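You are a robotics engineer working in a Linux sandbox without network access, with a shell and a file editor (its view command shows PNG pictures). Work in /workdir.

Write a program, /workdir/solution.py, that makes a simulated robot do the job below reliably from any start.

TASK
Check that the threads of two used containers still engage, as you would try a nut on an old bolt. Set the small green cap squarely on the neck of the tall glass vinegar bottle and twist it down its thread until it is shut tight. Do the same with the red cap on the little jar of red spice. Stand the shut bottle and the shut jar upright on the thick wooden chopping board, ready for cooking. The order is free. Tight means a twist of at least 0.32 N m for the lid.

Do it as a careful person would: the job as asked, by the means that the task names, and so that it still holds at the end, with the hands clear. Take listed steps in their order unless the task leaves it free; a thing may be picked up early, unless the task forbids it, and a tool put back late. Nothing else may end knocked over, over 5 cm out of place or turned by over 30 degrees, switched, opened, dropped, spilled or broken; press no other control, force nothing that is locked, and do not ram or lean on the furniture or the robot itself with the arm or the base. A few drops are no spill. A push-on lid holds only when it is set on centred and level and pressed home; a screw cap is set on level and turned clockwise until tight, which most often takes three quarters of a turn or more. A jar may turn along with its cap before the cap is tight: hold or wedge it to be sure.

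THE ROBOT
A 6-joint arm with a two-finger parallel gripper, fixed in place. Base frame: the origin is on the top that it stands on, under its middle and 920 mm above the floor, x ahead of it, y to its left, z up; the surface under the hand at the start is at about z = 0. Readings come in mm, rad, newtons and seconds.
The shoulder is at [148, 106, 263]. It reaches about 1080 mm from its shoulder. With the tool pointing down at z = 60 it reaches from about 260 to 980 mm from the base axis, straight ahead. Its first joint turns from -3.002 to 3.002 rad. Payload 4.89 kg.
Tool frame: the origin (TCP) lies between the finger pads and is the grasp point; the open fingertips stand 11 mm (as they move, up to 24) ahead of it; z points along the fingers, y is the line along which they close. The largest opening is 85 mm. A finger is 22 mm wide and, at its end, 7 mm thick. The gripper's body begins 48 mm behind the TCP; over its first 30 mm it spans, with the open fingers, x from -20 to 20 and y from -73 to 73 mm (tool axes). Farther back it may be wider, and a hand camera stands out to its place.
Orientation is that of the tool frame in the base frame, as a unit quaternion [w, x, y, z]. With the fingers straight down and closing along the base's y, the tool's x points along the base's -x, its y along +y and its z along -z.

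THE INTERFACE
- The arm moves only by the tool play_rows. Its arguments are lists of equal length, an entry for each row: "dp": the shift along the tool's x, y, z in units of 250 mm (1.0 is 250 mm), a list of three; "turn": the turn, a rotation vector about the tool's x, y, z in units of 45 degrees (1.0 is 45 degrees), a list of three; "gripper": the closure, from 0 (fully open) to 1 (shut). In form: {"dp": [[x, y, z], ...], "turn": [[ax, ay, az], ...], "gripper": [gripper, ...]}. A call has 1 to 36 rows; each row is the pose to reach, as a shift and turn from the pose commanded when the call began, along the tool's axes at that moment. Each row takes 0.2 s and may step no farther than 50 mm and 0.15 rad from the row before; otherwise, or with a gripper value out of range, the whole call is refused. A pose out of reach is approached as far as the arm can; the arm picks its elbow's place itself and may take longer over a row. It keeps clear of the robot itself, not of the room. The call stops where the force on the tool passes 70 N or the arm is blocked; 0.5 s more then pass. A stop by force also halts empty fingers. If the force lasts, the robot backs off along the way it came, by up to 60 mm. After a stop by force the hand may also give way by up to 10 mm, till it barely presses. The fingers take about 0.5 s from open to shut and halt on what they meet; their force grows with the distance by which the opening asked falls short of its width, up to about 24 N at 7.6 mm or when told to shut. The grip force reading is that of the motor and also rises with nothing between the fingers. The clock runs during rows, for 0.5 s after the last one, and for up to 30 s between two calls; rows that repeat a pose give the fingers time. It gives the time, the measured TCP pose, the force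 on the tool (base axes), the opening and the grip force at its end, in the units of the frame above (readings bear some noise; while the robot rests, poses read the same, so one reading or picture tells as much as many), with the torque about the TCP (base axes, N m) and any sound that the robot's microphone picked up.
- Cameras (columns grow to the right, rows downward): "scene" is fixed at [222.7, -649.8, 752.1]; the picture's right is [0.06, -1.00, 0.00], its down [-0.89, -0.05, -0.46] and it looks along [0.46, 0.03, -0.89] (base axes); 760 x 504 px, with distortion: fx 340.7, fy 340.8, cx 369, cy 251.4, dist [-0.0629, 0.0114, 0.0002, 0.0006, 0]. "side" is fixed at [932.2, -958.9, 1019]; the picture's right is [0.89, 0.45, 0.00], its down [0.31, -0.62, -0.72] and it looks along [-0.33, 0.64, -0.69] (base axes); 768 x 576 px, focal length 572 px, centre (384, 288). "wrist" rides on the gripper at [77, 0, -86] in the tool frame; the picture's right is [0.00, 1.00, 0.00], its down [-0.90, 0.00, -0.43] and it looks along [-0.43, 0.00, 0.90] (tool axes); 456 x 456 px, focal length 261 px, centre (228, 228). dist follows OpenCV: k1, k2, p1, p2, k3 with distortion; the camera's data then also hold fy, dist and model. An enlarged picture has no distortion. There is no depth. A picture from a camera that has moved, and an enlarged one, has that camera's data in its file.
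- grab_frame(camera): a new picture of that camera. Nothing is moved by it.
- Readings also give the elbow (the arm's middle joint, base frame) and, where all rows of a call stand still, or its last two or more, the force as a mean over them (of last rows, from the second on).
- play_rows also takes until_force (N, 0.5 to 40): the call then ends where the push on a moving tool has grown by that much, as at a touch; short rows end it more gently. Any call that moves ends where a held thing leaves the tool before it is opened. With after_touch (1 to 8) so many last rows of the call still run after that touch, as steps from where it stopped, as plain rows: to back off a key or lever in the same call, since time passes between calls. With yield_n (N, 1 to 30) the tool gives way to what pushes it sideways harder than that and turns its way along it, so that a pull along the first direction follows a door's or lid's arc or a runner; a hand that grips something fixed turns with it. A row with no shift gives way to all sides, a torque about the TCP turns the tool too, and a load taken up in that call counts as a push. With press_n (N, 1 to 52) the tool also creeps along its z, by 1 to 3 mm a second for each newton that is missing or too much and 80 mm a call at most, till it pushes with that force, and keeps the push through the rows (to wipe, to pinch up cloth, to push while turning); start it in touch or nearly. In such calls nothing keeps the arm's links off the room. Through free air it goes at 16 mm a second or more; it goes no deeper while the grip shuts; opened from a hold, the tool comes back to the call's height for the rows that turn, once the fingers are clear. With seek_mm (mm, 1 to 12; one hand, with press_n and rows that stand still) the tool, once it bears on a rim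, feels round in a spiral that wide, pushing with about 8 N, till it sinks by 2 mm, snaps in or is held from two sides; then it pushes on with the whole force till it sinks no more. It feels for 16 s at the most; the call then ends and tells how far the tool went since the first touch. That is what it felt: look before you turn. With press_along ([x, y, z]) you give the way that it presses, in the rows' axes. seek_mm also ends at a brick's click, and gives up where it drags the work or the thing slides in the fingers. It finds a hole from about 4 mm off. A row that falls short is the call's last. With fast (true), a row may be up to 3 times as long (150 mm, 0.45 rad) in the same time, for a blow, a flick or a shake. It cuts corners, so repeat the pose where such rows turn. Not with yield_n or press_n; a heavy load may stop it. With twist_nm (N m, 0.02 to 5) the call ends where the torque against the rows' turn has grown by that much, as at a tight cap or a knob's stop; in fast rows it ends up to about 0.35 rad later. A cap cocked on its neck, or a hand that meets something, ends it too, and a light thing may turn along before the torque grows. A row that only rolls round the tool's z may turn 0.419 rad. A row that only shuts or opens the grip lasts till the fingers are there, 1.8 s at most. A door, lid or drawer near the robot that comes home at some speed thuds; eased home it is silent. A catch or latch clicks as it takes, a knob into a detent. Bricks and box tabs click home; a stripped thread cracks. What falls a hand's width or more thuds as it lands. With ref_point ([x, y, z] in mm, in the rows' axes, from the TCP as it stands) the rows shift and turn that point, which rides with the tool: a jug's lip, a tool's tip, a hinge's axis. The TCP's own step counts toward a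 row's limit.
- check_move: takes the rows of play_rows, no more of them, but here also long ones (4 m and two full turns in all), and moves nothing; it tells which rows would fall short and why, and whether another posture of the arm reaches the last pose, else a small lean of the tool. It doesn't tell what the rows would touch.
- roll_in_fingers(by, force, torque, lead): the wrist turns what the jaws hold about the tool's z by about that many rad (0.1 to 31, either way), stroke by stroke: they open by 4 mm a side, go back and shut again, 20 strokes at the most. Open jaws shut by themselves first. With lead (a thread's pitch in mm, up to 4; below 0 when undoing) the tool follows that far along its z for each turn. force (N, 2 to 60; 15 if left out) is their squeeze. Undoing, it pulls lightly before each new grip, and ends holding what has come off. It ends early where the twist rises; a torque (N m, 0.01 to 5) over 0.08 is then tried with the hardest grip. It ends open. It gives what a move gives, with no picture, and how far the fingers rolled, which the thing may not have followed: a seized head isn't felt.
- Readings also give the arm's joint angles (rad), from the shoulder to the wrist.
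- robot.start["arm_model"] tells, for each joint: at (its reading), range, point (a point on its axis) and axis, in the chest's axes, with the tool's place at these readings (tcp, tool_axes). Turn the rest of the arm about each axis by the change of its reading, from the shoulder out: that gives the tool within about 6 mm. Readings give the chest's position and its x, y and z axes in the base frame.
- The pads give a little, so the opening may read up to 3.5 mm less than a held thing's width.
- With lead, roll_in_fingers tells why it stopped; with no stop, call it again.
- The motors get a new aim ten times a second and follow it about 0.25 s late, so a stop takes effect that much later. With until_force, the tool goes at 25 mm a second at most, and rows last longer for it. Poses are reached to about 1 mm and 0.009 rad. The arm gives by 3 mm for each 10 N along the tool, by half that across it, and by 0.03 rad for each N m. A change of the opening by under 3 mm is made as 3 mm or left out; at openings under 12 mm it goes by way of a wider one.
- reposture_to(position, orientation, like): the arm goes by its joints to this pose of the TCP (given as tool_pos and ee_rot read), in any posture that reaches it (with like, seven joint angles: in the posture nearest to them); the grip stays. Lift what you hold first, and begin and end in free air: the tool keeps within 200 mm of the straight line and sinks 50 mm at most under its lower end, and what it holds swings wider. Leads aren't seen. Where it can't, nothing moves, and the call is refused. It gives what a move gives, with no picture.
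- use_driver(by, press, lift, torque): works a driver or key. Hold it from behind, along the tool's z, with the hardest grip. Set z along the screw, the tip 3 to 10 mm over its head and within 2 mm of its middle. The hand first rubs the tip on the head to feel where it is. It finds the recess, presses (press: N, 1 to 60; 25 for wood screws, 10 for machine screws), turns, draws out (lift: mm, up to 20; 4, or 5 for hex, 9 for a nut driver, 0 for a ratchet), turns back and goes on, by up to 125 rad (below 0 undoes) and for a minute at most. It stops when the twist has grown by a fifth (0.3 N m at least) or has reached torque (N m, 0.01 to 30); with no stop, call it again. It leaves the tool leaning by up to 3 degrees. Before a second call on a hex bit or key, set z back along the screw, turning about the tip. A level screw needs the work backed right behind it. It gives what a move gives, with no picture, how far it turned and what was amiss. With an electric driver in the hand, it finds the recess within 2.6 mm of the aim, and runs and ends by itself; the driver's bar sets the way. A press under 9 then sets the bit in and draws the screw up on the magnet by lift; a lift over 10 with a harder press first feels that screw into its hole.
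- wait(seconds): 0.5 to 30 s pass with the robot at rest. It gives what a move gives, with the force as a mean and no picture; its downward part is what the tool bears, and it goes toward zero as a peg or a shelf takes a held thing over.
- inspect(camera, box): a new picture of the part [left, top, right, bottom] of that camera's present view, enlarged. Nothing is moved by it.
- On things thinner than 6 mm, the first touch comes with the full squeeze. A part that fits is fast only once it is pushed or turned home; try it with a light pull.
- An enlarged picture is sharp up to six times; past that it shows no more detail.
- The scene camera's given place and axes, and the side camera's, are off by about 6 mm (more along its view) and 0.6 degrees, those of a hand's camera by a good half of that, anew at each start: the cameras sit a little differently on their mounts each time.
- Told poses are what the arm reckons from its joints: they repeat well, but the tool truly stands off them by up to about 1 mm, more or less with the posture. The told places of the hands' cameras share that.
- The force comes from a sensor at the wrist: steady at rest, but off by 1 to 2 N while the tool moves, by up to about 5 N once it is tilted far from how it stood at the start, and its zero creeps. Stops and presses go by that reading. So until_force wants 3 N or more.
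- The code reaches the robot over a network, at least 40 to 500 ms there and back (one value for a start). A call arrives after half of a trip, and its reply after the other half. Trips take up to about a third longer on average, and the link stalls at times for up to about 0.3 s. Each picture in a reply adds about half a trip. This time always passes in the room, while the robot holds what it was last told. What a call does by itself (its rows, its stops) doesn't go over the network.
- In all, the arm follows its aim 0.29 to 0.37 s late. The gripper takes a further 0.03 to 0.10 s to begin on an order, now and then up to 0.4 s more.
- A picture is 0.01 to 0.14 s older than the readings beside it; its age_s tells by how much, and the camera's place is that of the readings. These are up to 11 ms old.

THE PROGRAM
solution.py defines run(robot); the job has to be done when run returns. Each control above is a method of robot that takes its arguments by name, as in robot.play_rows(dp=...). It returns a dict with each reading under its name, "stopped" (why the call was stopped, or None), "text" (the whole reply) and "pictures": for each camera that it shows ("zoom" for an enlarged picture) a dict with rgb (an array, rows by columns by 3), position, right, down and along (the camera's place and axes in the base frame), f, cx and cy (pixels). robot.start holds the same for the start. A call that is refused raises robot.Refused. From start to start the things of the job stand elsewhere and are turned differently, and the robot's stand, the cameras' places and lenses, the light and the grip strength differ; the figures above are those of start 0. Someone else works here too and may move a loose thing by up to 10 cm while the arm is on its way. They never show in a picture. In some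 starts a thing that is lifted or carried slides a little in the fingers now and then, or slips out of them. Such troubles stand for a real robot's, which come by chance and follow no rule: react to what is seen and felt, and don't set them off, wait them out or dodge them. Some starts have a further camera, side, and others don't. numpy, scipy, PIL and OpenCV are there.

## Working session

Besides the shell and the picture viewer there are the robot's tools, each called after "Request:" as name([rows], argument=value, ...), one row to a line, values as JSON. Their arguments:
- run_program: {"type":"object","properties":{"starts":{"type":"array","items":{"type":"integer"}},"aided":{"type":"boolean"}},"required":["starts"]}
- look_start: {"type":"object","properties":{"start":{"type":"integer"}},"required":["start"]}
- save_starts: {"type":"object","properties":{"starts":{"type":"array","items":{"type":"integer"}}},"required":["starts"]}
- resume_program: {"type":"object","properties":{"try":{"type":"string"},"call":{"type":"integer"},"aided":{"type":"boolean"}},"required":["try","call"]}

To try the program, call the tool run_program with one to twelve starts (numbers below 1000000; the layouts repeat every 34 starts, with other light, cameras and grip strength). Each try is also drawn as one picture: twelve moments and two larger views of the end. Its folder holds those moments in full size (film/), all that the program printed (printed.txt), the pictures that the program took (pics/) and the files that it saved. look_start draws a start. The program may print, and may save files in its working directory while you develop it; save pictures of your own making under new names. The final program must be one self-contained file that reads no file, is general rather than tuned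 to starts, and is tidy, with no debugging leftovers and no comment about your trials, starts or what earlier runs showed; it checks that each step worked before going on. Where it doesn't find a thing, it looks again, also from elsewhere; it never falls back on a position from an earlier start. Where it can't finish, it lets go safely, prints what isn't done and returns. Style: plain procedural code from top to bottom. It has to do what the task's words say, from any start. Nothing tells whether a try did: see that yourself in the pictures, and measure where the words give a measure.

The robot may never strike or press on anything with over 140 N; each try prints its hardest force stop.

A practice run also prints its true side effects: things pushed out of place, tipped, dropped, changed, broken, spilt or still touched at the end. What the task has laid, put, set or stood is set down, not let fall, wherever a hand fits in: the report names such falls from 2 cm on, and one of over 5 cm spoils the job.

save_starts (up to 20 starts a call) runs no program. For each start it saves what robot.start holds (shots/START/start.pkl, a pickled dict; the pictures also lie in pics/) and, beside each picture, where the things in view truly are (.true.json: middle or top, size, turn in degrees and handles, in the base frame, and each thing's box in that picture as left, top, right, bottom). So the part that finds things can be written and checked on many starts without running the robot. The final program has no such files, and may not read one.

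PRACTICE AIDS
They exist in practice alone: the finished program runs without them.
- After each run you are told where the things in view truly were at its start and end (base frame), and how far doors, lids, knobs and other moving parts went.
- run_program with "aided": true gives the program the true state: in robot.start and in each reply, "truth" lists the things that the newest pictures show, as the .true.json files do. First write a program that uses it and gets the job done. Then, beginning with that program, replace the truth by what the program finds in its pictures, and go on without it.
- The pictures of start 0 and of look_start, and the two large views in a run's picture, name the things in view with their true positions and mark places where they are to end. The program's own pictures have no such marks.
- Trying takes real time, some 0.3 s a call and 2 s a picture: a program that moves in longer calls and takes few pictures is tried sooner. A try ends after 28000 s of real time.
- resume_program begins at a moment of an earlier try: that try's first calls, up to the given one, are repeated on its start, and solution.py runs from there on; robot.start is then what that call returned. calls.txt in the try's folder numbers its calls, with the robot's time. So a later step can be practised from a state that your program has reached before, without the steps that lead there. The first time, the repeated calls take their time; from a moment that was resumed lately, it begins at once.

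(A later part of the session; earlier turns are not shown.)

```bash
cd /workdir && sed -n 420,1100p main.py
```

```text
def map_table(pictures):
    """How far each cell of the plan is from the edge of the bare table, which is darker than all else."""
    plan, seen = mosaic(pictures, 0.0)
    light = cv2.medianBlur(plan[..., 1].astype(np.uint8), 7)
    along = np.arange(-100.0, 200, 5)
    table, board = (np.median(light[cell_of(by_board(along, out))]) for out in (90, -50))
    bare = (seen & (light < 0.62 * table + 0.38 * board) & (GRID_X > 250)).astype(np.uint8)
    bare = cv2.morphologyEx(bare, cv2.MORPH_CLOSE, np.ones((21, 21)))
    room.bare = cv2.distanceTransform(bare, cv2.DIST_L2, 5) * CELL


def survey():
    """Look the whole table over, each time from slightly different places."""
    if not arm.held:
        set_gap(FULL_GAP)
    shift = [(0, 0, 0), (-25, 50, -20), (10, -50, -40)][arm.surveys % 3]
    arm.surveys += 1
    pictures = []
    for place, yaw, pitch in SURVEY:
        go(np.add(place, shift), yaw, pitch, hold=1)
        pictures.append(take_picture())
    if room.board is None:
        find_board(pictures)
    map_table(pictures)

    reds = [np.clip((redness(picture["rgb"]) - 0.2) / 0.2, 0, 1) for picture in pictures]
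    tints = [greenness(picture["rgb"]) for picture in pictures]
    greens = [np.clip((tint - 0.04) / 0.12, 0, 1) for tint in tints]
    thin_greens = [np.clip(cv2.morphologyEx(tint, cv2.MORPH_TOPHAT, np.ones((9, 9))) / 0.12, 0, 1) for tint in tints]
    for vessel, cap_masks, masks in ((room.bottle, greens, thin_greens), (room.jar, reds, reds)):
        if vessel.capped:
            masks = cap_masks
        elif vessel.cap is not arm.held:
            guess_place(vessel.cap, pictures, cap_masks)
            for picture, mask in zip(pictures, masks) if vessel.cap.xy is not None else []:
                blot_out(picture, mask, vessel.cap, 8, 0, CAP_HEIGHT)
        guess_place(vessel, pictures, masks)
        for picture, mask in zip(pictures, reds) if vessel is room.bottle and vessel.xy is not None else []:
            blot_out(picture, mask, vessel, 4, 30, 130)


def is_far(thing):
    return np.linalg.norm(thing.xy) > UPRIGHT_REACH


def leaning_pose(thing, back, swing=0.0):
    """The pose of a leaning hand this far short of its grip on a far thing."""
    yaw = np.arctan2(thing.xy[1], thing.xy[0] - 60) + swing
    z = 214.0 if thing is room.bottle else thing.grip_z + 3
    return at(thing.xy, thing.foot + z) - orient(yaw, thing.lean)[:, 2] * (back + 5), yaw, thing.lean


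def locate(thing, yaw=None):
    """Make sure of a thing's place from a safe height. If it is not there, look round that place
    from both sides, and then at the other places that the survey offered."""
    while thing.xy is not None:
        for reach, turn in ((30, 0.0), (125, 0.0), (125, np.pi)):
            if is_far(thing):
                place, side, pitch = leaning_pose(thing, (TRAVEL_Z - thing.foot - thing.grip_z) / np.cos(thing.lean) + 40 + 20 * turn)
                travel(place, side, pitch)
            else:
                side = middle_yaw(thing.xy) + 1.5 if yaw is None else yaw
                travel(at(thing.xy, TRAVEL_Z + thing.foot), opposite_yaw(thing.xy, side) if turn else side)
            xy = sight(thing, reach)
            if xy is not None:
                thing.xy = xy
                return
        thing.xy, thing.foot = thing.guesses.pop(0) if thing.guesses else (None, 0.0)
    raise Setback(f"the {thing.name} is not in sight")


def opposite_yaw(xy, yaw):
    middle = middle_yaw(xy)
    return float(np.clip(yaw - np.pi * np.sign(yaw - middle), middle - ROLL, middle + ROLL))


def confirm_place(thing, yaw=None):
    thought = thing.xy
    locate(thing, yaw)
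    if np.linalg.norm(thing.xy - thought) > 20:
        raise Hitch(f"the {thing.name} has been moved")


def approach(thing, yaw):
    """Come over a thing at a safe height, unless the hand is over it already."""
    if np.linalg.norm(arm.p[:2] - thing.xy) > 15 or arm.pitch > 0.1:
        confirm_place(thing, yaw)


def hover_over(thing, z, yaw):
    """Bring the hand to this height and yaw over a thing, and see where exactly the thing is."""
    approach(thing, yaw)
    if abs(yaw - arm.yaw) > 0.05:
        move(at(arm.p, max(z, arm.p[2])))
        roll(yaw)
    go(at(thing.xy, z), hold=1)
    xy = sight(thing, 16)
    if xy is None:
        confirm_place(thing, yaw)
        travel(at(thing.xy, z), yaw)
        xy = sight(thing, 10, least_share=0.45)
    if xy is None:
        raise Setback(f"the {thing.name} does not show from close by")
    return xy


def centre_on(thing, z, yaw):
    """Like hover_over, but to a fraction of a millimetre. The mean of two views from opposite
    sides is free of the error in the camera's mounting, and their difference shows that error."""
    other_yaw = opposite_yaw(thing.xy, yaw)
    approach(thing, other_yaw)
    look_z = z if turning_room(thing, at(thing.xy, z)) > 10 else TRAVEL_Z - 40
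    (first, first_axes), (second, second_axes) = [(hover_over(thing, look_z, side), measured()[1][:2, :2])
                                                  for side in (other_yaw, yaw)]
    error = np.linalg.solve(first_axes - second_axes, first - second)
    if np.linalg.norm(error) > 10:
        raise Setback(f"the two views of the {thing.name} disagree")
    thing.xy = first - first_axes @ error
    arm.camera_place[:2] -= error
    if look_z > z and np.linalg.norm(hover_over(thing, z, yaw) - thing.xy) > 6:
        raise Hitch(f"the {thing.name} has been moved")


# ---------------------------------------------------------------- keeping clear

def clearance(places, yaw, pitch=0.0, gap=FULL_GAP, skip=(), load=None, lift=0.0):
    """For each place of the TCP, the level distance from the hand, the wrist and a carried thing
    to the nearest thing in their way. The hand is taken as a set of balls (x, y, z, radius)."""
    places = np.atleast_2d(places)
    finger = gap / 2 + 5
    balls = np.array([(0, side * y, z, r) for side in (-1, 1) for y, z, r in ((finger, 12, 13), (finger + 12, -22, 20), (52, -62, 26))]
                     + [(0, 0, -100, 46), (82, -18, -90, 32), (82, 18, -90, 32), (-45, 0, -100, 25), (0, 0, -242, 55)])
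    offsets = balls[:, :3] @ orient(yaw, pitch).T
    ahead = middle_yaw(places.mean(0))
    wrist = [offsets[-1] - at(100 * heading(ahead) + right * heading(ahead + np.pi / 2), 0) for right in (0, 127)]
    centres = places[:, None] + np.vstack([offsets, wrist])
    radii = np.r_[balls[:, 3], 60, 60]
    lows = centres[..., 2] - radii
    if load:
        centres = np.hstack([centres, places[:, None]])
        radii, lows = np.r_[radii, load.radius], np.c_[lows, np.full(len(places), lift)]
    gaps = np.where(lows < BOARD_TOP, board_distance(centres[..., :2]) - radii, np.inf).min(1)
    standing = [(t.xy, t.radius, t.foot + t.height) for t in others(load) if all(t is not s for s in skip)]
    for xy, radius, top in standing + room.clutter:
        distances = np.linalg.norm(centres[..., :2] - xy, axis=2) - radii - radius
        gaps = np.minimum(gaps, np.where(lows < top + 5, distances, np.inf).min(1))
    return gaps


def turning_room(thing, place):
    return min(clearance(place, yaw, skip=[thing])[0] for yaw in np.arange(0, 2 * np.pi, 0.3))


def best_yaw(thing):
    """The yaw that leaves the most room round the hand as it grips a thing, and that room."""
    yaws = middle_yaw(thing.xy) + np.r_[np.arange(0.3, 2.8, 0.1), np.arange(-0.3, -2.8, -0.1)]
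    place = at(thing.xy, thing.foot + thing.grip_z)
    rooms = np.array([min(clearance(place, yaw, gap=thing.width + 22, skip=[thing])[0], 60) for yaw in yaws])
    return yaws[rooms.argmax()], rooms.max()


def route(thing, goal, z, yaw, pitch):
    """How far to lift a thing that is gripped at height z, and the corners of a short, clear way
    over the table to the goal, or None. It is lifted over a cap only if there is no way round."""
    def narrowest(points):
        line = np.vstack([np.linspace(a, b, int(np.linalg.norm(b - a) / 8) + 2) for a, b in zip(points, points[1:])])
        return clearance(np.c_[line, np.full(len(line), z + lift)], yaw, pitch, thing.width, load=thing, lift=lift).min()

    corners = square_of((thing.xy + goal) / 2, 300, 30)
    corners = corners[(room.bare[cell_of(corners)] > thing.radius)
                      & (np.linalg.norm(corners, axis=1) < max(UPRIGHT_REACH, np.linalg.norm(thing.xy)))]
    corners = sorted(corners, key=lambda c: np.linalg.norm(c - thing.xy) + np.linalg.norm(c - goal))
    for lift in (HOVER, HOVER + CAP_HEIGHT + 3):
        needed = min(20, narrowest([thing.xy, thing.xy]) - 1, narrowest([goal, goal]) - 1)
        for way in [[goal]] + [[corner, goal] for corner in corners]:
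            if narrowest([thing.xy] + way) >= needed:
                return lift, way
    return None


def grip_pose(thing):
    """The pose in which a thing is gripped, and the room that the hand has there."""
    if is_far(thing):
        place, yaw, pitch = leaning_pose(thing, 0)
        return (place, yaw, pitch), clearance([place, leaning_pose(thing, 115)[0]], yaw, pitch, skip=[thing]).min()
    yaw, free = best_yaw(thing)
    return (at(thing.xy, thing.foot + thing.grip_z), yaw, 0.0), free


def elbow_room(thing):
    """The room to spare for the work on a thing. The hand has to turn all round the jar."""
    if thing is room.jar and not thing.tight and not is_far(thing):
        return turning_room(thing, at(thing.xy, thing.foot + thing.grip_z)) - 15
    return grip_pose(thing)[1] + 5


def free_spots(thing, nearest):
    """Spots on the bare table where a thing is easy to work on, best first."""
    spots = square_of((650, -50), 260, 20)
    reach, edge = np.linalg.norm(spots, axis=1), room.bare[cell_of(spots)]
    apart = np.min([np.linalg.norm(spots - t.xy, axis=1) for t in others(thing)] + [board_distance(spots) + 30], axis=0)
    cost = np.linalg.norm(spots - thing.xy, axis=1) - 4 * np.minimum(edge, 90) - 4 * np.minimum(apart, 170)
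    good = (edge > thing.radius + 12) & (apart > 75) & (reach > nearest) & (reach < UPRIGHT_REACH - 30)
    return spots[good][np.argsort(cost[good])]


def spot_for(thing):
    """A free spot to which a thing can be carried and where it crowds nothing, or None."""
    (place, yaw, pitch), stands_at = grip_pose(thing)[0], thing.xy
    spots = free_spots(thing, 600 if pitch else 450)
    thing.xy = None
    needs = [(t, min(10, elbow_room(t) - 1)) for t in others(thing) if t.foot == 0] + [(thing, 10)]
    for spot in spots[np.linalg.norm(spots - stands_at, axis=1) > 50][:120]:
        thing.xy = spot
        roomy = all(elbow_room(t) > need for t, need in needs)
        thing.xy = stands_at
        if roomy and route(thing, spot, place[2], yaw, pitch):
            return spot
    thing.xy = stands_at
    return None


def lane(vessel):
    """Where along the board's front edge a vessel is best lifted onto it."""
    along = np.arange(-160.0, 161, 10)
    spots = by_board(along, -55)
    taken = [(t.xy, t.radius + 110 * (t is room.bottle), 0) for t in others(vessel)] + room.clutter
    free = np.full(len(along), 45.0)
    for out in (-55, 0, 40):
        for xy, radius, _ in taken:
            free = np.minimum(free, np.linalg.norm(by_board(along, out) - xy, axis=1) - radius - vessel.radius)
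    preferred = 50 if vessel is room.jar else -70
    score = np.where(spots[:, 0] > 265, free - 0.1 * np.abs(along - preferred), -np.inf)
    if free[score.argmax()] < 10:
        raise Setback("there is no free place on the board")
    return along[score.argmax()]


# ---------------------------------------------------------------- handling

def close_on(thing):
    set_gap(thing.width + 12)
    arm.idle_force = np.array(arm.reply["ft_force"])
    set_gap(0)
    gap = arm.reply["finger_gap"]
    if not -7 < gap - thing.width < 4:
        set_gap(thing.width + 22)
        raise Setback(f"the fingers closed to {gap:.0f} mm, not on the {thing.name}")
    arm.held = thing


def take(thing, yaw):
    """Grip a thing from above."""
    top = thing.foot + thing.height
    if thing.height > CAP_HEIGHT:
        set_gap(FULL_GAP)
        thing.xy = hover_over(thing, top + 40, yaw)
        go(at(thing.xy, top + 14))
    else:
        set_gap(thing.width + 24)
        centre_on(thing, top + 48, yaw)
        go_exactly(at(thing.xy, top + 28))
    if not move(at(arm.p, thing.foot + thing.grip_z), step=5, until_force=6):
        raise Setback(f"the fingers met something beside the {thing.name}")
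    close_on(thing)


def take_leaning(thing):
    """Grip a far thing with the hand leaning outward. A low view tells the bearing but not the
    range, so the thing is sighted from the left and from the right."""
    set_gap(FULL_GAP)
    confirm_place(thing)
    across, offsets = [], []
    for swing in (-0.3, 0.3):
        go(*leaning_pose(thing, 115, swing), hold=1)
        xy = sight(thing, 24)
        if xy is None:
            confirm_place(thing)
            raise Setback(f"the {thing.name} does not show from close by")
        across.append(measured()[1][:2, 1])
        offsets.append(across[-1] @ xy)
    thing.xy = np.linalg.solve(across, offsets)
    go(*leaning_pose(thing, 70), hold=1)
    if sight(thing, 24) is None:
        confirm_place(thing)
        raise Setback(f"the {thing.name} does not show from close by")
    go(*leaning_pose(thing, 0), step=15)
    close_on(thing)


def held_xy():
    return (arm.p + orient(arm.yaw, arm.pitch)[:, 2] * 5)[:2] if arm.pitch > 0.1 else arm.p[:2]


def touch_down(depth, step=2):
    """Lower what is held until it stands, at most this far."""
    if not feel([0, 0, -depth], step=step):
        raise Setback(f"the {arm.held.name} found nothing to stand on")
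    arm.held.xy = held_xy()


def release():
    thing, arm.held = arm.held, None
    set_gap(thing.width + 10)
    set_gap(FULL_GAP if thing.height > CAP_HEIGHT else thing.width + 22)


def hangs_free():
    """Whether the hand bears the weight of what it holds."""
    return arm.reply["ft_force"][2] - arm.idle_force[2] < 2.5 - getattr(arm.held, "weight", 0)


def carry(goal):
    """Carry what is held low over the table and stand it at the goal, still in the fingers.
    It goes in short legs, and higher if it slides down in the fingers and scrapes."""
    thing = arm.held
    thing.xy = held_xy()
    table_z = arm.p[2]
    lift, way = route(thing, goal, table_z, arm.yaw, arm.pitch) or (0, None)
    if way is None:
        raise Setback(f"there is no clear way for the {thing.name}")
    go(arm.p + [0, 0, lift], step=5, hold=2)
    for corner in way:
        for stop in np.linspace(held_xy(), corner, int(np.linalg.norm(corner - held_xy()) / 50) + 2)[1:]:
            go(arm.p + at(stop - held_xy(), 0), step=17, hold=2)
            if not hangs_free():
                go(arm.p + [0, 0, 10], step=5, hold=2)
                if arm.p[2] > table_z + lift + 15:
                    raise Setback(f"the {thing.name} keeps sliding in the fingers")
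    touch_down(arm.p[2] - table_z + 10)


def fetch(thing):
    """Move a thing to a free spot. Returns False if it cannot be taken or carried as things stand."""
    (_, yaw, pitch), free = grip_pose(thing)
    spot = spot_for(thing) if free > -5 else None
    if spot is None:
        return False
    take_leaning(thing) if pitch else take(thing, yaw)
    carry(spot)
    release()
    return True


def make_room(vessel):
    """See that a vessel and its cap are within reach of the upright hand and not crowded."""
    needed = [vessel] if vessel.capped else [vessel, vessel.cap]
    for thing in needed + [room.bottle]:
        if thing.xy is None:
            raise Setback(f"the {thing.name} is not in sight")
    if vessel is room.jar:
        locate(room.bottle)
    for _ in range(4):
        awkward = [thing for thing in needed if is_far(thing) or elbow_room(thing) < 0]
        if not awkward:
            return
        neighbours = sorted(others(awkward[0]), key=lambda t: np.linalg.norm(t.xy - awkward[0].xy) - t.height / 2)
        if not any(fetch(thing) for thing in awkward[:1] + neighbours if thing.foot == 0):
            break
    raise Setback(f"there is no room to work on the {vessel.name}")


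# ---------------------------------------------------------------- the steps of the job

def run_down(vessel):
    """Press the held cap on and turn it. Returns whether it sank along the thread."""
    move(hold=3, press_n=vessel.screw_push)
    begin_z, begin_yaw = measured()[0][2], arm.yaw
    move(yaw=begin_yaw - 5.2, turn=0.15, press_n=vessel.screw_push)
    engaged = begin_z - measured()[0][2] > THREAD_DROP / 2
    if not engaged:
        move(yaw=begin_yaw, turn=0.15, press_n=vessel.screw_push)
    adopt_measured()
    return engaged


def put_cap_on(vessel):
    """Set the cap on the neck and run it down the thread until the glass turns along."""
    cap = vessel.cap
    take(cap, best_yaw(cap)[0])
    go(arm.p + [0, 0, 20], step=10)
    thread_z = vessel.foot + vessel.height - CAP_HEIGHT + cap.grip_z + THREAD_DROP
    for _ in range(4):
        try:
            centre_on(vessel, vessel.foot + vessel.look_z, middle_yaw(vessel.xy) + ROLL)
        except Hitch:
            if is_far(vessel) or elbow_room(vessel) < 0:
                raise
            continue
        go_exactly(at(vessel.xy, thread_z + 24))
        if not feel([0, 0, -48]):
            raise Setback(f"the {cap.name} met no neck")
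        if arm.p[2] < thread_z - 2.5:   # the cap has slid up in the fingers: take it anew
            release()
            go(at(arm.p, thread_z))
            close_on(cap)
        if run_down(vessel):
            vessel.capped, vessel.xy, cap.xy = True, arm.p[:2], None
            release()
            go(arm.p + [0, 0, 35])
            return
        go(arm.p + [0, 0, 40], step=10)
    raise Setback(f"the {cap.name} does not go onto the neck")


def wedge(jar):
    """Stand the jar against the front of the board."""
    along = lane(jar)
    take(jar, room.board.angle)
    carry(by_board(along, jar.radius + 18))
    go(arm.p + [0, 0, 2.5])
    if not feel(at(by_board(0, -34) - room.board.front, 0), force=3):
        raise Setback("the jar did not meet the board")
    touch_down(7)
    room.board.front = by_board(0, board_distance(jar.xy) - jar.radius)
    release()


def twist_with_palm(vessel, inward):
    """Press the palm on the cap, push the vessel inward and turn. Returns whether the twist was
    high again and again; a single high reading may be a corner of the glass catching."""
    cant, palm_z = PALM_CANT * at([inward[1], -inward[0]], 0), vessel.foot + vessel.height - PALM
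    move(at(vessel.xy + PALM * PALM_CANT * inward, palm_z + 12), step=20, hold=2, cant=cant)
    idle_force, idle_twist, last_yaw = np.array(arm.reply["ft_force"]), arm.reply["moment"][2], arm.yaw - 3.0
    if move(arm.p - [0, 0, 18], step=2, until_force=5, cant=cant) or arm.p[2] > palm_z + THREAD_DROP + 3:
        raise Setback(f"the cap of the {vessel.name} is not at the height of a screwed-on cap")

    twists, stops = [], 0
    for _ in range(70):
        force = np.array(arm.reply["ft_force"]) - idle_force
        bearing = force[2] > PALM_PUSH - 6
        shift = at(inward * np.clip((WEDGE_PUSH + force[:2] @ inward) / 6, -1, 1) * bearing,
                   -np.clip((PALM_PUSH - force[2]) / 3.2, -3, 6))
        if not move(arm.p + shift, arm.yaw - 0.08 * bearing, 0.0, turn=0.04, step=3, cant=cant):
            stops += 1
        elif bearing:
            twists.append(arm.reply["moment"][2] - idle_twist)
        high = np.flatnonzero(np.array(twists) > TIGHT)
        if len(high) >= 3 and high[-1] - high[0] >= (8 if vessel.wedged else 2):
            return True
        if stops > 4 or arm.yaw < last_yaw:
            break
    return False


def tighten(vessel):
    if vessel.wedged:
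        wedge(vessel)
        go(arm.p + [0, 0, 12])
        roll(room.board.angle - np.pi / 2 + 1.3)
    else:
        set_gap(FULL_GAP)
        vessel.xy = hover_over(vessel, vessel.foot + vessel.height + 40, middle_yaw(vessel.xy) + 1.5)
    vessel.tight = twist_with_palm(vessel, -heading(room.board.angle + np.pi / 2) * vessel.wedged)
    go(arm.p + [0, 0, 40], pitch=0.0, step=8)
    if not vessel.tight:
        raise Hitch(f"the cap of the {vessel.name} is not tight yet")


def stand_on_board(vessel):
    along = lane(vessel)
    take(vessel, room.board.angle - np.pi / 2)
    carry(by_board(along, vessel.radius + 12))
    table_z = arm.p[2]
    go(arm.p + [0, 0, BOARD_TOP + HOVER], step=14)
    if not move(at(by_board(along, -vessel.radius - 22), arm.p[2]), step=5, until_force=5):
        raise Setback(f"the {vessel.name} met something over the board")
    touch_down(HOVER + 12)
    if arm.p[2] < table_z + BOARD_TOP - 20:
        raise Setback(f"the {vessel.name} is not on the board")
    vessel.foot = BOARD_TOP
    release()


def feel_for_cap(vessel):
    """A cap that was lost over its vessel may have fallen onto the neck."""
    top_z = vessel.foot + vessel.height + FINGERTIP
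    set_gap(0)
    go(at(vessel.xy, top_z + 22), hold=1)
    if feel([0, 0, -23]) and arm.p[2] < top_z + THREAD_DROP + 3:
        vessel.capped, vessel.cap.xy = True, None


def let_go():
    """Free the hand: glass is stood down where it is, a cap is laid on a free spot."""
    thing = arm.held
    if thing and (arm.reply["finger_gap"] < thing.width - 8 or "left the tool" in arm.reply["text"]):
        arm.held = None
        for vessel in (room.jar, room.bottle):
            if vessel.cap is thing and vessel.xy is not None and np.linalg.norm(vessel.xy - arm.p[:2]) < 12:
                rise()
                feel_for_cap(vessel)
        set_gap(FULL_GAP)
    elif thing and thing.height > CAP_HEIGHT:
        feel([0, 0, -BOARD_TOP - 3 * HOVER])
        release()
    elif thing:
        rise()
        if room.jar.xy is None or room.bottle.xy is None:
            survey()
        thing.xy, thing.foot = next(iter(free_spots(thing, 400)), thing.xy), 0.0
        travel(at(thing.xy, TRAVEL_Z - 60), best_yaw(thing)[0])
        touch_down(TRAVEL_Z - 70, step=5)
        release()
    rise()


def is_done(vessel):
    return vessel.tight and vessel.xy is not None and vessel.foot == BOARD_TOP


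def finish(vessel):
    if not is_done(vessel):
        make_room(vessel)
        if not vessel.capped:
            put_cap_on(vessel)
        if not vessel.tight:
            tighten(vessel)
        stand_on_board(vessel)
    locate(vessel)
    if not is_done(vessel):
        raise Setback(f"the {vessel.name} does not stand on the board")


def run(robot):
    arm.robot, arm.reply, arm.held = robot, robot.start, None
    arm.closure, arm.surveys, arm.camera_place = 0.0, 0, np.array(CAMERA_PLACE)
    adopt_measured()
    describe_things()

    lost = True
    for vessel in (room.jar, room.bottle, room.jar):
        for _ in range(ATTEMPTS):
            try:
                if lost:
                    let_go()
                    survey()
                    study_board()
                    lost = False
                finish(vessel)
                break
            except (Setback, robot.Refused) as trouble:
                print(f"Trying again: {trouble}")
                lost = arm.held is not None or not isinstance(trouble, Hitch)
    try:
        let_go()
    except (Setback, robot.Refused) as trouble:
        print(f"Could not clear the hand: {trouble}")
    for vessel in (room.jar, room.bottle):
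        print(f"The {vessel.name} is {'shut and on the board' if is_done(vessel) else 'NOT done'}.")
```

```bash
cd /workdir && cat devtail.py; cat mk lg mke; cat tl.py; ls runs | tail -30
```

```text
# ======== DEV
import functools, pickle, time
np.set_printoptions(precision=1, suppress=True, linewidth=220)
DEV = SimpleNamespace(T={}, log=open('log.txt','w'), pics=[], t0=time.time())
def L(*a): print('%4d' % (time.time() - DEV.t0), *a, file=DEV.log, flush=True)
def _upd(r):
    for t in r.get('truth', []):
        n = t['name']
        if n == 'lid': n = 'red cap' if max(t['size']) > 35 else 'green cap'
        DEV.T[n] = t
class _Abort(Exception): pass
DEV.limit = 620
class _Spy:
    def __init__(s, robot): s.r = robot; s.start = robot.start; s.Refused = robot.Refused; s.n = 0; _upd(robot.start)
    def __getattr__(s, k):
        f = getattr(s.r, k)
        def g(**kw):
            r = f(**kw); s.n += 1; _upd(r)
            if r.get('time_s', 0) > DEV.limit: L('DEV ABORT'); raise _Abort()
            if r.get('stopped') and 'as much as was asked' not in r['stopped'] or 'sound' in r.get('text','').lower(): L('   !!', s.n, r['text'][:260].replace('\n',' | '))
            return r
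        return g
def _state(v):
    j, l = DEV.T.get(v.name), DEV.T.get(getattr(v, 'cap', v).name)
    if not j or not l: return ''
    s = 'true %s t%d' % (j['centre'], j['tilt'])
    if l is not j: s += ' cap %s t%d turned %d' % (l['centre'], l['tilt'], (getattr(v, 'rel0', 0) - l['yaw'] + j['yaw']) % 360)
    return s
def _wrap(name, after):
    f = globals()[name]
    @functools.wraps(f)
    def g(*a, **k):
        try: r = f(*a, **k)
        except Setback as e:
            L(arm.robot.n, name, 'SETBACK', type(e).__name__, e); raise
        s = after(r, *a, **k)
        if s is not None: L(arm.robot.n, name, s)
        return r
    globals()[name] = g
def _err(t): return '%s %s%s' % (t.name[:5], t.xy, '' if t.xy is None or t.name not in DEV.T else ' e%s' % (t.xy - DEV.T[t.name]['centre'][:2]))
def _fit(r, picture, tint, outline, foot, xy, reach):
    if r[1] < 0.85: DEV.pics.append((picture, '', outline, foot, xy, reach, r, dict(DEV.T)))
    return 'reach %d share %.2f shift %s' % (reach, r[1], r[0] - xy) if r[1] < 0.85 else None
def _likely(r, pictures, masks, z, kernel):
    if not any(p is pictures for p in DEV.surv): DEV.surv.append(pictures)
DEV.surv = []
_wrap('likely_places', _likely)
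_wrap('survey', lambda r: ' | '.join(_err(t) + ' +%d' % len(t.guesses) for t in room.things))
_wrap('study_board', lambda r: '%s %.3f clutter %d true %s' % (room.board.front, room.board.angle, len(room.clutter), DEV.T.get('chopping board', {}).get('centre')))
_wrap('fit_outline', _fit)
_wrap('hover_over', lambda r, t, z, yaw: None)
_wrap('locate', lambda r, t, *a: None)
_wrap('centre_on', lambda r, t, z, yaw: '%s cam %s' % (_err(t), arm.camera_place[:2]))
_wrap('run_down', lambda r, v: '%s %s' % (r, _state(v)))
_wrap('hangs_free', lambda r: '%s p %s dF %s M %s %s' % (r, measured()[0], arm.reply['ft_force'] - arm.idle_force, arm.reply['moment'], _state(arm.held)[:32]))
_wrap('take_leaning', lambda r, t: _err(t))
_wrap('release', lambda r: ' '.join('%s %s t%d' % (n[:3], t['centre'], t['tilt']) for n, t in DEV.T.items() if n[:3] in ('red', 'gre', 'spi', 'vin') and np.linalg.norm(np.array(t['centre'][:2]) - arm.p[:2]) < 60))
_wrap('close_on', lambda r, t: '%s gap %.1f f %.1f p %s %s' % (t.name, arm.reply['finger_gap'], arm.reply['grip_force'], measured()[0], _state(t)))
_wrap('feel', lambda r, *a, **k: '%s %s F %s' % (r, measured()[0], arm.reply['ft_force']))
_wrap('route', lambda r, *a: r and str(r))
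for _n in ('put_cap_on', 'tighten', 'stand_on_board', 'fetch', 'wedge'): _wrap(_n, lambda r, v: _state(v) + ' t=%d' % arm.reply['time_s'])
def _mv(r, *a, **k):
    if 'press_n' in k and 'yaw' not in k:
        v = min((room.jar, room.bottle), key=lambda t: 1e9 if t.xy is None else np.linalg.norm(t.xy - arm.p[:2]))
        if v.name in DEV.T and v.cap.name in DEV.T: v.rel0 = DEV.T[v.cap.name]['yaw'] - DEV.T[v.name]['yaw']
    if k.get('turn') == 0.04 or 'press_n' in k:
        v = min((room.jar, room.bottle), key=lambda t: 1e9 if t.xy is None else np.linalg.norm(t.xy - arm.p[:2]))
        return '  %s yaw %.2f F %s Mz %.2f %s' % (measured()[0], arm.yaw, arm.reply['ft_force'], arm.reply['moment'][2], _state(v)[-19:])
_wrap('move', _mv)
_run = run
def run(robot):
    try: _run(_Spy(robot))
    except _Abort: print('DEV ABORT')
    finally: pickle.dump((DEV.pics[:40], DEV.surv[-3:], DEV.T), open('data.pkl', 'wb'))
#!/bin/bash
cd /workdir; cat main.py devtail.py > solution.py; python -c "import solution"
#!/bin/bash
# lg START [grep pattern] : log of the newest run of that start
d=$(ls -d /workdir/runs/*_start$1 | tail -1); grep -E "${2:-.}" $d/log.txt | sed -E 's/array//g; s/\.0\b//g; s/ +/ /g; s/\[ /[/g' | cut -c1-${3:-200}
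#!/bin/bash
cd /workdir; cat main.py devtail.py $1 > solution.py; python -c "import solution"
import sys,re,glob
def show(run,maxn=9,tail=99):
    n=0; cur=None
    for l in open(f'runs/{run}/log.txt'):
        if ' wedge true' in l: cur=[]; j=re.search(r'true \[([-\d.]+), ([-\d.]+)',l); j=(float(j[1]),float(j[2]))
        elif cur is not None and ' move ' in l:
            m=re.search(r'\[ *([-\d.]+) +([-\d.]+) +([-\d.]+) *\] yaw ([-\d.]+) F \[([-\d.]+), ([-\d.]+), ([-\d.]+)\] Mz ([-\d.]+).*turned (\d+)',l)
            if m: cur.append([float(x) for x in m.groups()])
        elif cur is not None and ' tighten ' in l:
            c=cur[-tail:]
            print(run,'OK' if 'SETB' not in l else 'FAIL','n',len(cur),'off0 %.1f %.1f'%(cur[0][0]-j[0],cur[0][1]-j[1]),'offN %.1f %.1f'%(cur[-1][0]-j[0],cur[-1][1]-j[1]),'yaw %.2f'%cur[-1][3],'Fend',cur[-1][6],'| turned',int(cur[0][8]),int(cur[-1][8]),'| Mz',' '.join('%d'%(100*r[7]) for r in c[3:]))
            cur=None; n+=1
            if n>=maxn: break
for r in sys.argv[1:]:
    for d in sorted(glob.glob('runs/'+r)): show(d[5:])
019_start11
019_start22
019_start4
019_start9
020_start10
020_start11
020_start15
020_start2
020_start21
020_start22
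020_start24
020_start3
020_start4
020_start7
020_start8
020_start9
021_start3
022_start3
023_start12
023_start13
023_start14
023_start15
023_start16
023_start17
023_start18
023_start21
023_start24
023_start3
023_start4
023_start5
```

```bash
cd /workdir && python tl.py '023_start*' | cut -c1-330; for s in 3 15 24 4 5 13 14 16 17 18; do echo == $s; ./lg $s 'tighten|stand_on|SETB' 170; done
```

```text
023_start13 OK n 33 off0 -0.2 -1.7 offN 3.9 -4.3 yaw -2.66 Fend 47.0 | turned 247 271 | Mz 15 13 15 25 28 32 41 31 28 25 22 38 39 40 44 40 44 38 27 41 45 50 54 49 44 46 38 34 52 54
023_start14 OK n 35 off0 1.8 -2.1 offN 6.4 -6.1 yaw -2.76 Fend 49.7 | turned 246 271 | Mz -2 7 11 21 14 21 22 33 34 36 30 16 14 30 36 42 43 40 38 38 27 32 34 50 53 47 44 36 40 34 37 49
023_start15 OK n 35 off0 1.6 -1.8 offN 5.4 -4.8 yaw -2.82 Fend 51.3 | turned 245 269 | Mz 12 11 13 14 18 25 26 25 25 25 20 15 21 33 36 38 37 38 38 33 36 34 39 50 49 49 48 45 48 39 22 46
023_start16 OK n 29 off0 1.0 -0.8 offN 4.6 -4.6 yaw -2.35 Fend 48.5 | turned 247 271 | Mz 20 23 25 26 22 19 16 28 36 40 40 37 37 31 23 28 48 46 42 45 41 41 43 37 47 54
023_start17 OK n 33 off0 1.1 -2.5 offN 5.0 -5.7 yaw -2.51 Fend 54.3 | turned 246 270 | Mz -1 17 17 20 22 25 23 23 22 18 35 42 39 37 41 27 35 23 6 20 28 47 52 49 46 43 42 32 45 53
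023_start18 OK n 33 off0 0.8 -1.9 offN 5.1 -4.7 yaw -2.67 Fend 57.7 | turned 246 270 | Mz 13 13 18 28 25 27 37 28 30 28 28 34 27 43 46 44 42 41 42 30 39 57 56 54 46 34 31 38 54 50
023_start21 FAIL n 42 off0 1.2 -1.6 offN 6.5 -5.0 yaw -3.30 Fend 52.6 | turned 247 270 | Mz -2 10 15 14 15 16 22 25 28 34 38 43 33 36 28 24 38 46 43 49 42 33 32 28 39 52 51 51 48 45 46 42 39 48 45 38 36 40 48
023_start21 OK n 30 off0 1.0 -2.0 offN 5.9 -5.6 yaw -2.34 Fend 49.9 | turned 270 270 | Mz -4 17 8 31 37 35 35 28 26 33 43 38 46 38 34 31 35 42 49 45 47 50 39 32 42 55 52
023_start24 OK n 32 off0 2.0 -2.4 offN 5.2 -4.8 yaw -2.59 Fend 50.9 | turned 247 270 | Mz 14 11 14 24 20 31 30 30 22 20 24 34 35 38 40 28 31 28 24 40 48 49 42 39 40 32 42 52 47
023_start3 OK n 31 off0 0.3 -2.4 offN 3.0 -6.0 yaw -2.52 Fend 51.8 | turned 247 271 | Mz 17 27 23 28 25 24 25 18 34 31 38 40 41 36 33 32 33 27 46 55 48 49 41 47 42 55 52 51
023_start4 OK n 39 off0 0.9 -1.1 offN 6.1 -4.3 yaw -3.06 Fend 51.3 | turned 246 270 | Mz -1 14 15 22 19 14 19 12 19 28 33 40 36 35 32 30 36 26 33 47 46 47 43 42 34 34 33 43 42 38 32 34 45 33 31 49
023_start5 OK n 24 off0 -0.4 -1.0 offN 5.0 -3.3 yaw -1.95 Fend 53.0 | turned 247 270 | Mz 14 14 19 31 27 33 32 35 30 28 25 47 43 47 44 46 36 40 35 28 57
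== 3
 631 116 tighten true [418, -225, 50] t0 cap [418, -225, 95] t0 turned 271 t=175
 711 133 stand_on_board true [408, -289, 90] t0 cap [408, -289, 135] t0 turned 271 t=203
1262 221 tighten true [855, 10, 117] t0 cap [855, 10, 228] t0 turned 270 t=336
1448 250 stand_on_board true [308, -303, 157] t0 cap [308, -303, 268] t0 turned 270 t=386
== 15
 987 139 tighten true [429, -225, 50] t0 cap [429, -225, 95] t0 turned 270 t=259
1066 156 stand_on_board true [406, -288, 90] t0 cap [406, -288, 135] t0 turned 270 t=293
1560 240 tighten true [573, 8, 117] t0 cap [573, 8, 228] t0 turned 271 t=446
1731 264 stand_on_board true [296, -302, 157] t0 cap [296, -302, 268] t0 turned 270 t=494
== 24
 662 113 tighten true [472, -225, 50] t0 cap [472, -225, 95] t0 turned 270 t=205
 748 130 stand_on_board true [460, -289, 90] t0 cap [460, -289, 135] t0 turned 270 t=239
1327 225 tighten true [854, 6, 117] t0 cap [854, 6, 228] t0 turned 270 t=407
1548 252 stand_on_board true [349, -303, 157] t0 cap [349, -303, 268] t0 turned 270 t=462
== 4
 673 130 tighten true [520, -176, 50] t0 cap [520, -176, 95] t0 turned 270 t=198
 750 147 stand_on_board true [507, -238, 90] t0 cap [507, -238, 135] t0 turned 270 t=227
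1296 246 tighten true [695, 68, 117] t0 cap [695, 68, 228] t0 turned 270 t=376
1428 271 stand_on_board true [408, -252, 157] t0 cap [408, -252, 268] t0 turned 270 t=420
== 5
 483 114 tighten true [471, -174, 50] t0 cap [471, -174, 95] t0 turned 270 t=162
 548 131 stand_on_board true [458, -240, 90] t0 cap [458, -240, 135] t0 turned 270 t=189
1035 227 tighten true [856, 69, 117] t0 cap [856, 69, 228] t0 turned 271 t=323
1210 256 stand_on_board true [360, -252, 157] t0 cap [360, -252, 268] t0 turned 270 t=370
== 13
 655 121 tighten true [469, -226, 50] t0 cap [469, -226, 95] t0 turned 270 t=181
 734 138 stand_on_board true [456, -290, 90] t0 cap [456, -290, 135] t0 turned 269 t=209
1250 228 tighten true [854, 10, 117] t0 cap [854, 10, 228] t0 turned 270 t=341
1410 255 stand_on_board true [356, -302, 157] t0 cap [356, -302, 268] t0 turned 270 t=387
== 14
 657 121 tighten true [506, -225, 50] t0 cap [506, -225, 95] t0 turned 270 t=199
 741 138 stand_on_board true [493, -289, 90] t0 cap [493, -289, 135] t0 turned 270 t=229
1281 232 tighten true [673, 8, 117] t0 cap [674, 8, 228] t0 turned 270 t=382
1426 255 stand_on_board true [393, -302, 157] t0 cap [393, -302, 268] t0 turned 270 t=425
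== 16
 604 115 tighten true [421, -223, 50] t0 cap [421, -223, 95] t0 turned 271 t=201
 689 132 stand_on_board true [408, -288, 90] t0 cap [408, -288, 135] t0 turned 271 t=234
 904 199 tighten true [792, 64, 117] t0 cap [792, 64, 228] t0 turned 271 t=352
1112 229 stand_on_board true [299, -302, 157] t0 cap [299, -302, 268] t0 turned 271 t=411
== 17
 681 120 tighten true [413, -225, 50] t0 cap [413, -225, 95] t0 turned 270 t=194
 768 137 stand_on_board true [403, -288, 90] t0 cap [403, -288, 135] t0 turned 270 t=225
1324 230 tighten true [854, 8, 117] t0 cap [854, 8, 228] t0 turned 270 t=372
1512 259 stand_on_board true [301, -301, 157] t0 cap [301, -301, 268] t0 turned 270 t=425
== 18
 645 123 tighten true [478, -225, 50] t0 cap [478, -225, 95] t0 turned 270 t=194
 724 140 stand_on_board true [466, -290, 90] t0 cap [466, -290, 135] t0 turned 270 t=224
1277 237 tighten true [855, 28, 117] t0 cap [855, 28, 228] t0 turned 270 t=374
1465 264 stand_on_board true [356, -301, 157] t0 cap [356, -301, 268] t0 turned 270 t=422
```

```bash
cd /workdir && ./lg 12 '^ *[0-9]+ +([0-9]+ +)?(survey|centre_on|close_on|feel|run_down|release|.*SETB|!!|put_cap|fit_out|wedge|tighten)' 210; ls runs/023_start12 runs/023_start12/film
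```

```text
 59 15 survey red c [528. -105.] +1 | green [780. -105.] +1 | spice [801. 54.] e[-10. -6.] +0 | vineg [897. -141.] e[-3. -4.] +0
 128 30 centre_on red c [530. -99.8] e[-0. 0.2] cam [73.9 3.7]
 151 37 close_on red cap gap 39.2 f 30.9 p [530.1 -99.3 25.3] true [530, -99, 9] t1
 165 !! 40 time_s: 64.8 | tool_pos: [621.1, -47.1, 335.1] | ee_rot: [-0.002, 0.126, 0.992, -0.002] | ft_force: [0, 0.5, 0.3] | moment: [-0.04, -0.01, 0.01] | finger_gap: 0 | grip_force: 25.5 | joint angles: [-0
 165 40 move SETBACK Setback the red cap slipped out of the fingers
 165 40 locate SETBACK Setback the red cap slipped out of the fingers
 165 40 centre_on SETBACK Setback the red cap slipped out of the fingers
 165 40 put_cap_on SETBACK Setback the red cap slipped out of the fingers
 216 56 survey red c [492. -150.] e[0. -2.] +1 | green [780. -102.] e[0. -2.] +1 | spice [807. 57.] e[-4. -3.] +0 | vineg [900. -138.] e[0. -1.] +1
 259 70 centre_on red c [491.5 -147.7] e[-0.5 0.3] cam [74.8 3.7]
 276 77 close_on red cap gap 38.5 f 30.8 p [491.4 -148. 26.1] true [492, -148, 9] t180
 316 88 centre_on spice [811. 60.] e[-0. -0.] cam [74. 3.9]
 334 93 feel True [811.7 59.5 126. ] F [0, 0.3, 1.2]
 392 98 run_down False true [806, 55, 50] t0 cap [814, 60, 109] t180 turned 13
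 428 110 centre_on spice [805.6 55. ] e[-0.4 0. ] cam [73.9 3.9]
 442 115 feel True [805.8 54.8 125.1] F [0.4, 0.3, 1.6]
 501 120 run_down False true [801, 50, 50] t0 cap [808, 55, 109] t180 turned 32
 536 132 centre_on spice [800.7 50.5] e[-0.3 0.5] cam [73.9 4. ]
 544 134 feel True [801.1 50.2 125.2] F [-0.4, 0.2, 1.2]
 599 139 run_down False true [794, 44, 50] t0 cap [803, 51, 109] t179 turned 47
 638 151 centre_on spice [794.3 43.8] e[0.3 -0.2] cam [74. 3.9]
 655 156 feel True [794.3 43.9 125.1] F [-0.5, 1, 1.8]
 713 161 run_down False true [785, 48, 50] t0 cap [797, 45, 109] t179 turned 18
 720 163 put_cap_on SETBACK Setback the red cap does not go onto the neck
 771 170 feel True [490.6 -110.1 25. ] F [0.4, 0.1, 1.8]
 775 172 release red [491, -110, 9] t180
 817 189 survey red c [492. -114.] e[1. -4.] +1 | green [780. -102.] e[0. -2.] +1 | spice [780. 45.] e[-5. -3.] +0 | vineg [900. -138.] e[0. -1.] +1
 860 205 centre_on red c [490.5 -109.9] e[-0.5 0.1] cam [75.4 3.5]
 871 210 close_on red cap gap 38.2 f 31.4 p [490.5 -110.1 25.2] true [491, -110, 9] t179
 912 222 fit_outline reach 16 share 0.82 shift [3.4 0.7]
 912 222 centre_on spice [784.7 48. ] e[-0.3 -0. ] cam [73.8 3.9]
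 928 227 feel True [785.2 48.2 125.2] F [-0.8, 1, 0.9]
1024 232 run_down False true [777, 31, 50] t1 cap [786, 49, 109] t180 turned 48
1088 244 centre_on spice [776.7 31.6] e[0.7 0.6] cam [74.1 3.8]
1115 249 feel True [776.5 31.7 125. ] F [-0.9, 1.4, 1.2]
1218 254 run_down False true [770, 27, 50] t0 cap [778, 32, 109] t180 turned 358
1267 266 centre_on spice [769.9 27. ] e[-0.1 -0. ] cam [73.9 3.9]
1290 271 feel True [769.4 27. 125. ] F [-0.1, 1.4, 1]
1371 276 run_down False true [767, 16, 50] t0 cap [771, 28, 109] t180 turned 57
1429 288 centre_on spice [766.9 16.6] e[-0.1 0.6] cam [73.8 3.9]
1452 293 feel True [767.2 16.3 125.1] F [-0.3, 1, 1.1]
1569 298 run_down False true [756, 20, 50] t0 cap [769, 18, 109] t179 turned 27
1580 300 put_cap_on SETBACK Setback the red cap does not go onto the neck
1639 307 feel True [490.7 -110.4 25.1] F [-0.6, 1.1, 2.5]
1643 309 release red [491, -110, 9] t180
1723 326 survey red c [492. -114.] e[1. -4.] +1 | green [780. -105.] e[0. -5.] +1 | spice [753. 18.] e[-3. -2.] +0 | vineg [900. -138.] e[0. -1.] +0
runs/023_start12:
calls.txt
data.pkl
film
film.png
log.txt
pics
printed.txt
solution.py

runs/023_start12/film:
00_0s.png
01_28s.png
02_61s.png
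03_84s.png
04_111s.png
05_141s.png
06_203s.png
07_254s.png
08_318s.png
09_397s.png
10_551s.png
11_621s.png
```

```bash
cd /workdir && ./lg 21 'survey|SETB|!!|put_cap|wedge|tighten|fetch|stand_on|run_down' 190; ./lg 21 . 150 | awk '/put_cap_on true \[[0-9-]+, [0-9-]+, 117/{f=1} f' | grep -E 'move|tighten' | head -80
```

```text
 45 15 survey red c [579. -102.] e[-1. -2.] +1 | green [828. -102.] +0 | spice [489. -27.] e[-2. -2.] +0 | vineg [1107. -12.] e[-5. -6.] +1
 254 52 run_down True true [491, -26, 50] t0 cap [491, -26, 95] t0 turned 247
 263 56 put_cap_on true [491, -26, 50] t0 cap [491, -26, 95] t0 turned 247 t=94
 341 77 wedge true [501, -224, 50] t0 cap [501, -224, 95] t0 turned 247 t=129
 706 124 tighten SETBACK Hitch the cap of the spice jar is not tight yet
 821 146 wedge true [501, -230, 50] t0 cap [501, -230, 95] t0 turned 270 t=237
1087 181 tighten true [513, -231, 50] t0 cap [513, -231, 95] t0 turned 270 t=285
1161 198 stand_on_board true [501, -296, 90] t0 cap [501, -296, 135] t0 turned 270 t=315
1244 226 fetch true [669, 10, 117] t0 cap [830, -100, 9] t0 turned 289 t=363
1534 266 run_down False true [662, 18, 118] t6 cap [671, 9, 244] t1 turned 348
1745 285 run_down False true [667, 21, 118] t7 cap [676, 12, 244] t1 turned 354
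1915 305 run_down True true [681, 19, 117] t0 cap [682, 19, 230] t0 turned 293
1927 309 put_cap_on true [680, 20, 117] t0 cap [680, 20, 230] t0 turned 293 t=510
2196 361 tighten SETBACK Hitch the cap of the vinegar bottle is not tight yet
1959 318 move [681.5 18.9 191. ] yaw 1.31 F [-1.8, 0.6, 13.3] Mz 0.03 30] t0 turned 293
1964 319 move [682.4 19.1 190.6] yaw 1.31 F [-3.3, 0, 26.5] Mz 0.00 30] t0 turned 293
1968 320 move [683.1 18.2 190.7] yaw 1.31 F [-4.4, 1.9, 39.3] Mz 0.00 30] t0 turned 293
1971 321 move [683.2 18.3 190.6] yaw 1.31 F [-5.2, 1.4, 45.4] Mz -0.01 30] t0 turned 293
1976 322 move [683.6 18.4 190.6] yaw 1.31 F [-5.7, 1.2, 49.9] Mz 0.00 30] t0 turned 293
1983 323 move [683.7 18.3 190.5] yaw 1.23 F [-6, 2.1, 51.6] Mz -0.05 30] t0 turned 298
1989 324 move [684.2 18.3 190.6] yaw 1.15 F [-6.7, 1.5, 52.1] Mz 0.05 30] t0 turned 302
1997 325 move [684. 18.4 190.6] yaw 1.07 F [-6, 1.4, 49.7] Mz 0.05 30] t0 turned 307
2001 326 move [683.9 18.3 190.5] yaw 0.99 F [-6.5, 1.3, 51.3] Mz 0.05 30] t0 turned 311
2006 327 move [683.9 18.4 190.5] yaw 0.91 F [-6, 1.7, 51.2] Mz 0.03 30] t0 turned 315
2011 328 move [683.8 18.5 190.3] yaw 0.83 F [-6.1, 2.2, 51.4] Mz 0.03 30] t0 turned 319
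2017 329 move [684.2 18.6 190.3] yaw 0.75 F [-6.2, 1.4, 51.7] Mz 0.04 30] t0 turned 324
2023 330 move [684.2 18.7 190.2] yaw 0.67 F [-6.5, 1.2, 51.5] Mz 0.06 30] t0 turned 328
2028 331 move [684.3 18.7 190.2] yaw 0.59 F [-6.2, 1.6, 51.9] Mz 0.05 29] t0 turned 333
2032 332 move [683.8 18.6 190.1] yaw 0.51 F [-5.7, 2.2, 49] Mz 0.06 29] t0 turned 337
2039 333 move [683.9 18.7 190. ] yaw 0.43 F [-6, 1.9, 51.3] Mz 0.04 29] t0 turned 342
2044 334 move [683.8 18.8 190. ] yaw 0.35 F [-5.7, 2.6, 51.1] Mz 0.04 29] t0 turned 347
2050 335 move [684.2 19. 190. ] yaw 0.27 F [-5.9, 1.8, 51.6] Mz 0.04 29] t0 turned 351
2056 336 move [683.8 18.9 189.9] yaw 0.19 F [-6, 2.5, 51.4] Mz 0.04 29] t0 turned 355
2061 337 move [683.9 18.9 189.8] yaw 0.11 F [-5.7, 3, 51.2] Mz 0.03 29] t0 turned 359
2067 338 move [683.7 19. 189.6] yaw 0.03 F [-6, 2.5, 51.4] Mz 0.05 229] t0 turned 4
2072 339 move [683.8 19.1 189.6] yaw -0.05 F [-6, 1.5, 51.6] Mz 0.05 229] t0 turned 8
2080 340 move [683.3 19. 189.5] yaw -0.13 F [-5.3, 2.4, 50.9] Mz 0.04 229] t0 turned 13
2088 341 move [683.4 19. 189.4] yaw -0.21 F [-5.7, 3.1, 51.3] Mz 0.03 229] t0 turned 18
2096 342 move [684.1 19. 189.4] yaw -0.29 F [-5.8, 2.7, 51.9] Mz 0.03 229] t0 turned 22
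2103 343 move [683.8 19. 189.4] yaw -0.37 F [-5.5, 3.5, 52.1] Mz 0.04 229] t0 turned 26
2108 344 move [683.7 18.7 189.3] yaw -0.45 F [-4.8, 3.7, 49.3] Mz 0.06 229] t0 turned 30
2116 345 move [683.6 19. 189.2] yaw -0.53 F [-5.8, 4.3, 52] Mz 0.04 229] t0 turned 35
2124 346 move [683.7 19. 189.2] yaw -0.61 F [-4.8, 4.4, 51.6] Mz 0.04 229] t0 turned 39
2129 347 move [683.6 19.2 189.1] yaw -0.69 F [-5.3, 4.1, 51.3] Mz 0.03 229] t0 turned 44
2134 348 move [683.6 19.1 189.1] yaw -0.77 F [-5, 4.2, 49.5] Mz 0.06 229] t0 turned 48
2140 349 move [683.9 19.2 189.2] yaw -0.85 F [-5.3, 4.5, 51.6] Mz 0.03 229] t0 turned 53
2146 350 move [683.9 19.3 189.2] yaw -0.93 F [-5.1, 4.7, 51.1] Mz 0.03 228] t0 turned 58
2148 351 move [683.9 19.4 189.1] yaw -1.01 F [-5.2, 4.5, 51.4] Mz 0.03 228] t0 turned 62
2152 352 move [684. 19.6 189.1] yaw -1.09 F [-4.7, 4.9, 51.6] Mz 0.04 228] t0 turned 66
2157 353 move [684. 19.7 189. ] yaw -1.17 F [-5.6, 3.9, 51.7] Mz 0.02 228] t0 turned 70
2161 354 move [684.4 19.6 189. ] yaw -1.25 F [-5.3, 4.5, 52] Mz 0.04 228] t0 turned 75
2167 355 move [684.3 19.6 188.9] yaw -1.33 F [-4.9, 4.7, 49.4] Mz 0.04 228] t0 turned 79
2173 356 move [684. 19.6 188.8] yaw -1.41 F [-4.7, 5.8, 51.4] Mz 0.04 228] t0 turned 84
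2177 357 move [684.2 19.6 188.8] yaw -1.49 F [-3.2, 6.3, 51.1] Mz 0.06 228] t0 turned 88
2182 358 move [684.8 20.1 188.6] yaw -1.57 F [-4.9, 5.7, 51.5] Mz 0.03 228] t0 turned 93
2186 359 move [684.8 20. 188.6] yaw -1.65 F [-3.5, 6, 51.2] Mz 0.02 228] t0 turned 97
2190 360 move [684.6 19.9 188.5] yaw -1.73 F [-3.4, 6.2, 51.4] Mz 0.04 28] t0 turned 102
2196 361 tighten SETBACK Hitch the cap of the vinegar bottle is not tight yet
2224 370 move [684. 19.2 189.1] yaw 1.32 F [-1.5, 1.1, 13.1] Mz 0.03 28] t0 turned 102
2226 371 move [684.3 18.9 188.9] yaw 1.32 F [-2.6, 1.9, 26.1] Mz 0.02 28] t0 turned 102
2229 372 move [684.8 18.9 188.8] yaw 1.32 F [-4.5, 2.1, 39.1] Mz 0.03 28] t0 turned 102
2232 373 move [685.3 18.7 188.8] yaw 1.32 F [-5.2, 2.6, 45.4] Mz 0.03 28] t0 turned 102
2236 374 move [685.3 19. 189. ] yaw 1.24 F [-6, 2, 49.3] Mz 0.05 28] t0 turned 106
2240 375 move [685.3 18.8 188.9] yaw 1.16 F [-5.9, 2.6, 51.8] Mz 0.05 28] t0 turned 110
2246 376 move [685.2 18.8 188.9] yaw 1.08 F [-5.3, 2.5, 49.1] Mz 0.11 28] t0 turned 115
2250 377 move [685.7 19. 188.9] yaw 1.00 F [-5.3, 2.2, 51.2] Mz 0.15 28] t0 turned 119
2256 378 move [686.1 19. 188.4] yaw 0.92 F [-5.4, 2.8, 51] Mz 0.17 28] t1 turned 122
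2261 379 move [686.5 18.9 188.5] yaw 0.84 F [-5.3, 3.9, 51.3] Mz 0.18 28] t1 turned 127
2270 380 move [686.2 19.3 188.4] yaw 0.76 F [-4.5, 4.5, 51.1] Mz 0.27 28] t0 turned 129
2279 381 move [686.6 19.8 188.5] yaw 0.68 F [-2.8, 6.1, 50.6] Mz 0.22 28] t1 turned 130
2287 382 move [687. 20.5 188.3] yaw 0.60 F [-0.6, 7.1, 50.1] Mz 0.22 28] t0 turned 130
2297 383 move [688. 20. 188.3] yaw 0.52 F [1.6, 7, 51.8] Mz 0.22 28] t0 turned 130
2307 384 move [688.8 19.7 188.3] yaw 0.44 F [3.8, 5.3, 49.2] Mz 0.23 28] t0 turned 130
2317 385 move [688.9 19. 188.1] yaw 0.36 F [5, 2.2, 50.6] Mz 0.23 28] t0 turned 130
2325 386 move [689.2 19.1 188. ] yaw 0.28 F [4.3, 1.7, 50.5] Mz 0.30 28] t0 turned 134
2334 387 move [689.2 18.6 188. ] yaw 0.20 F [5.1, 0.4, 50.9] Mz 0.24 28] t0 turned 136
```

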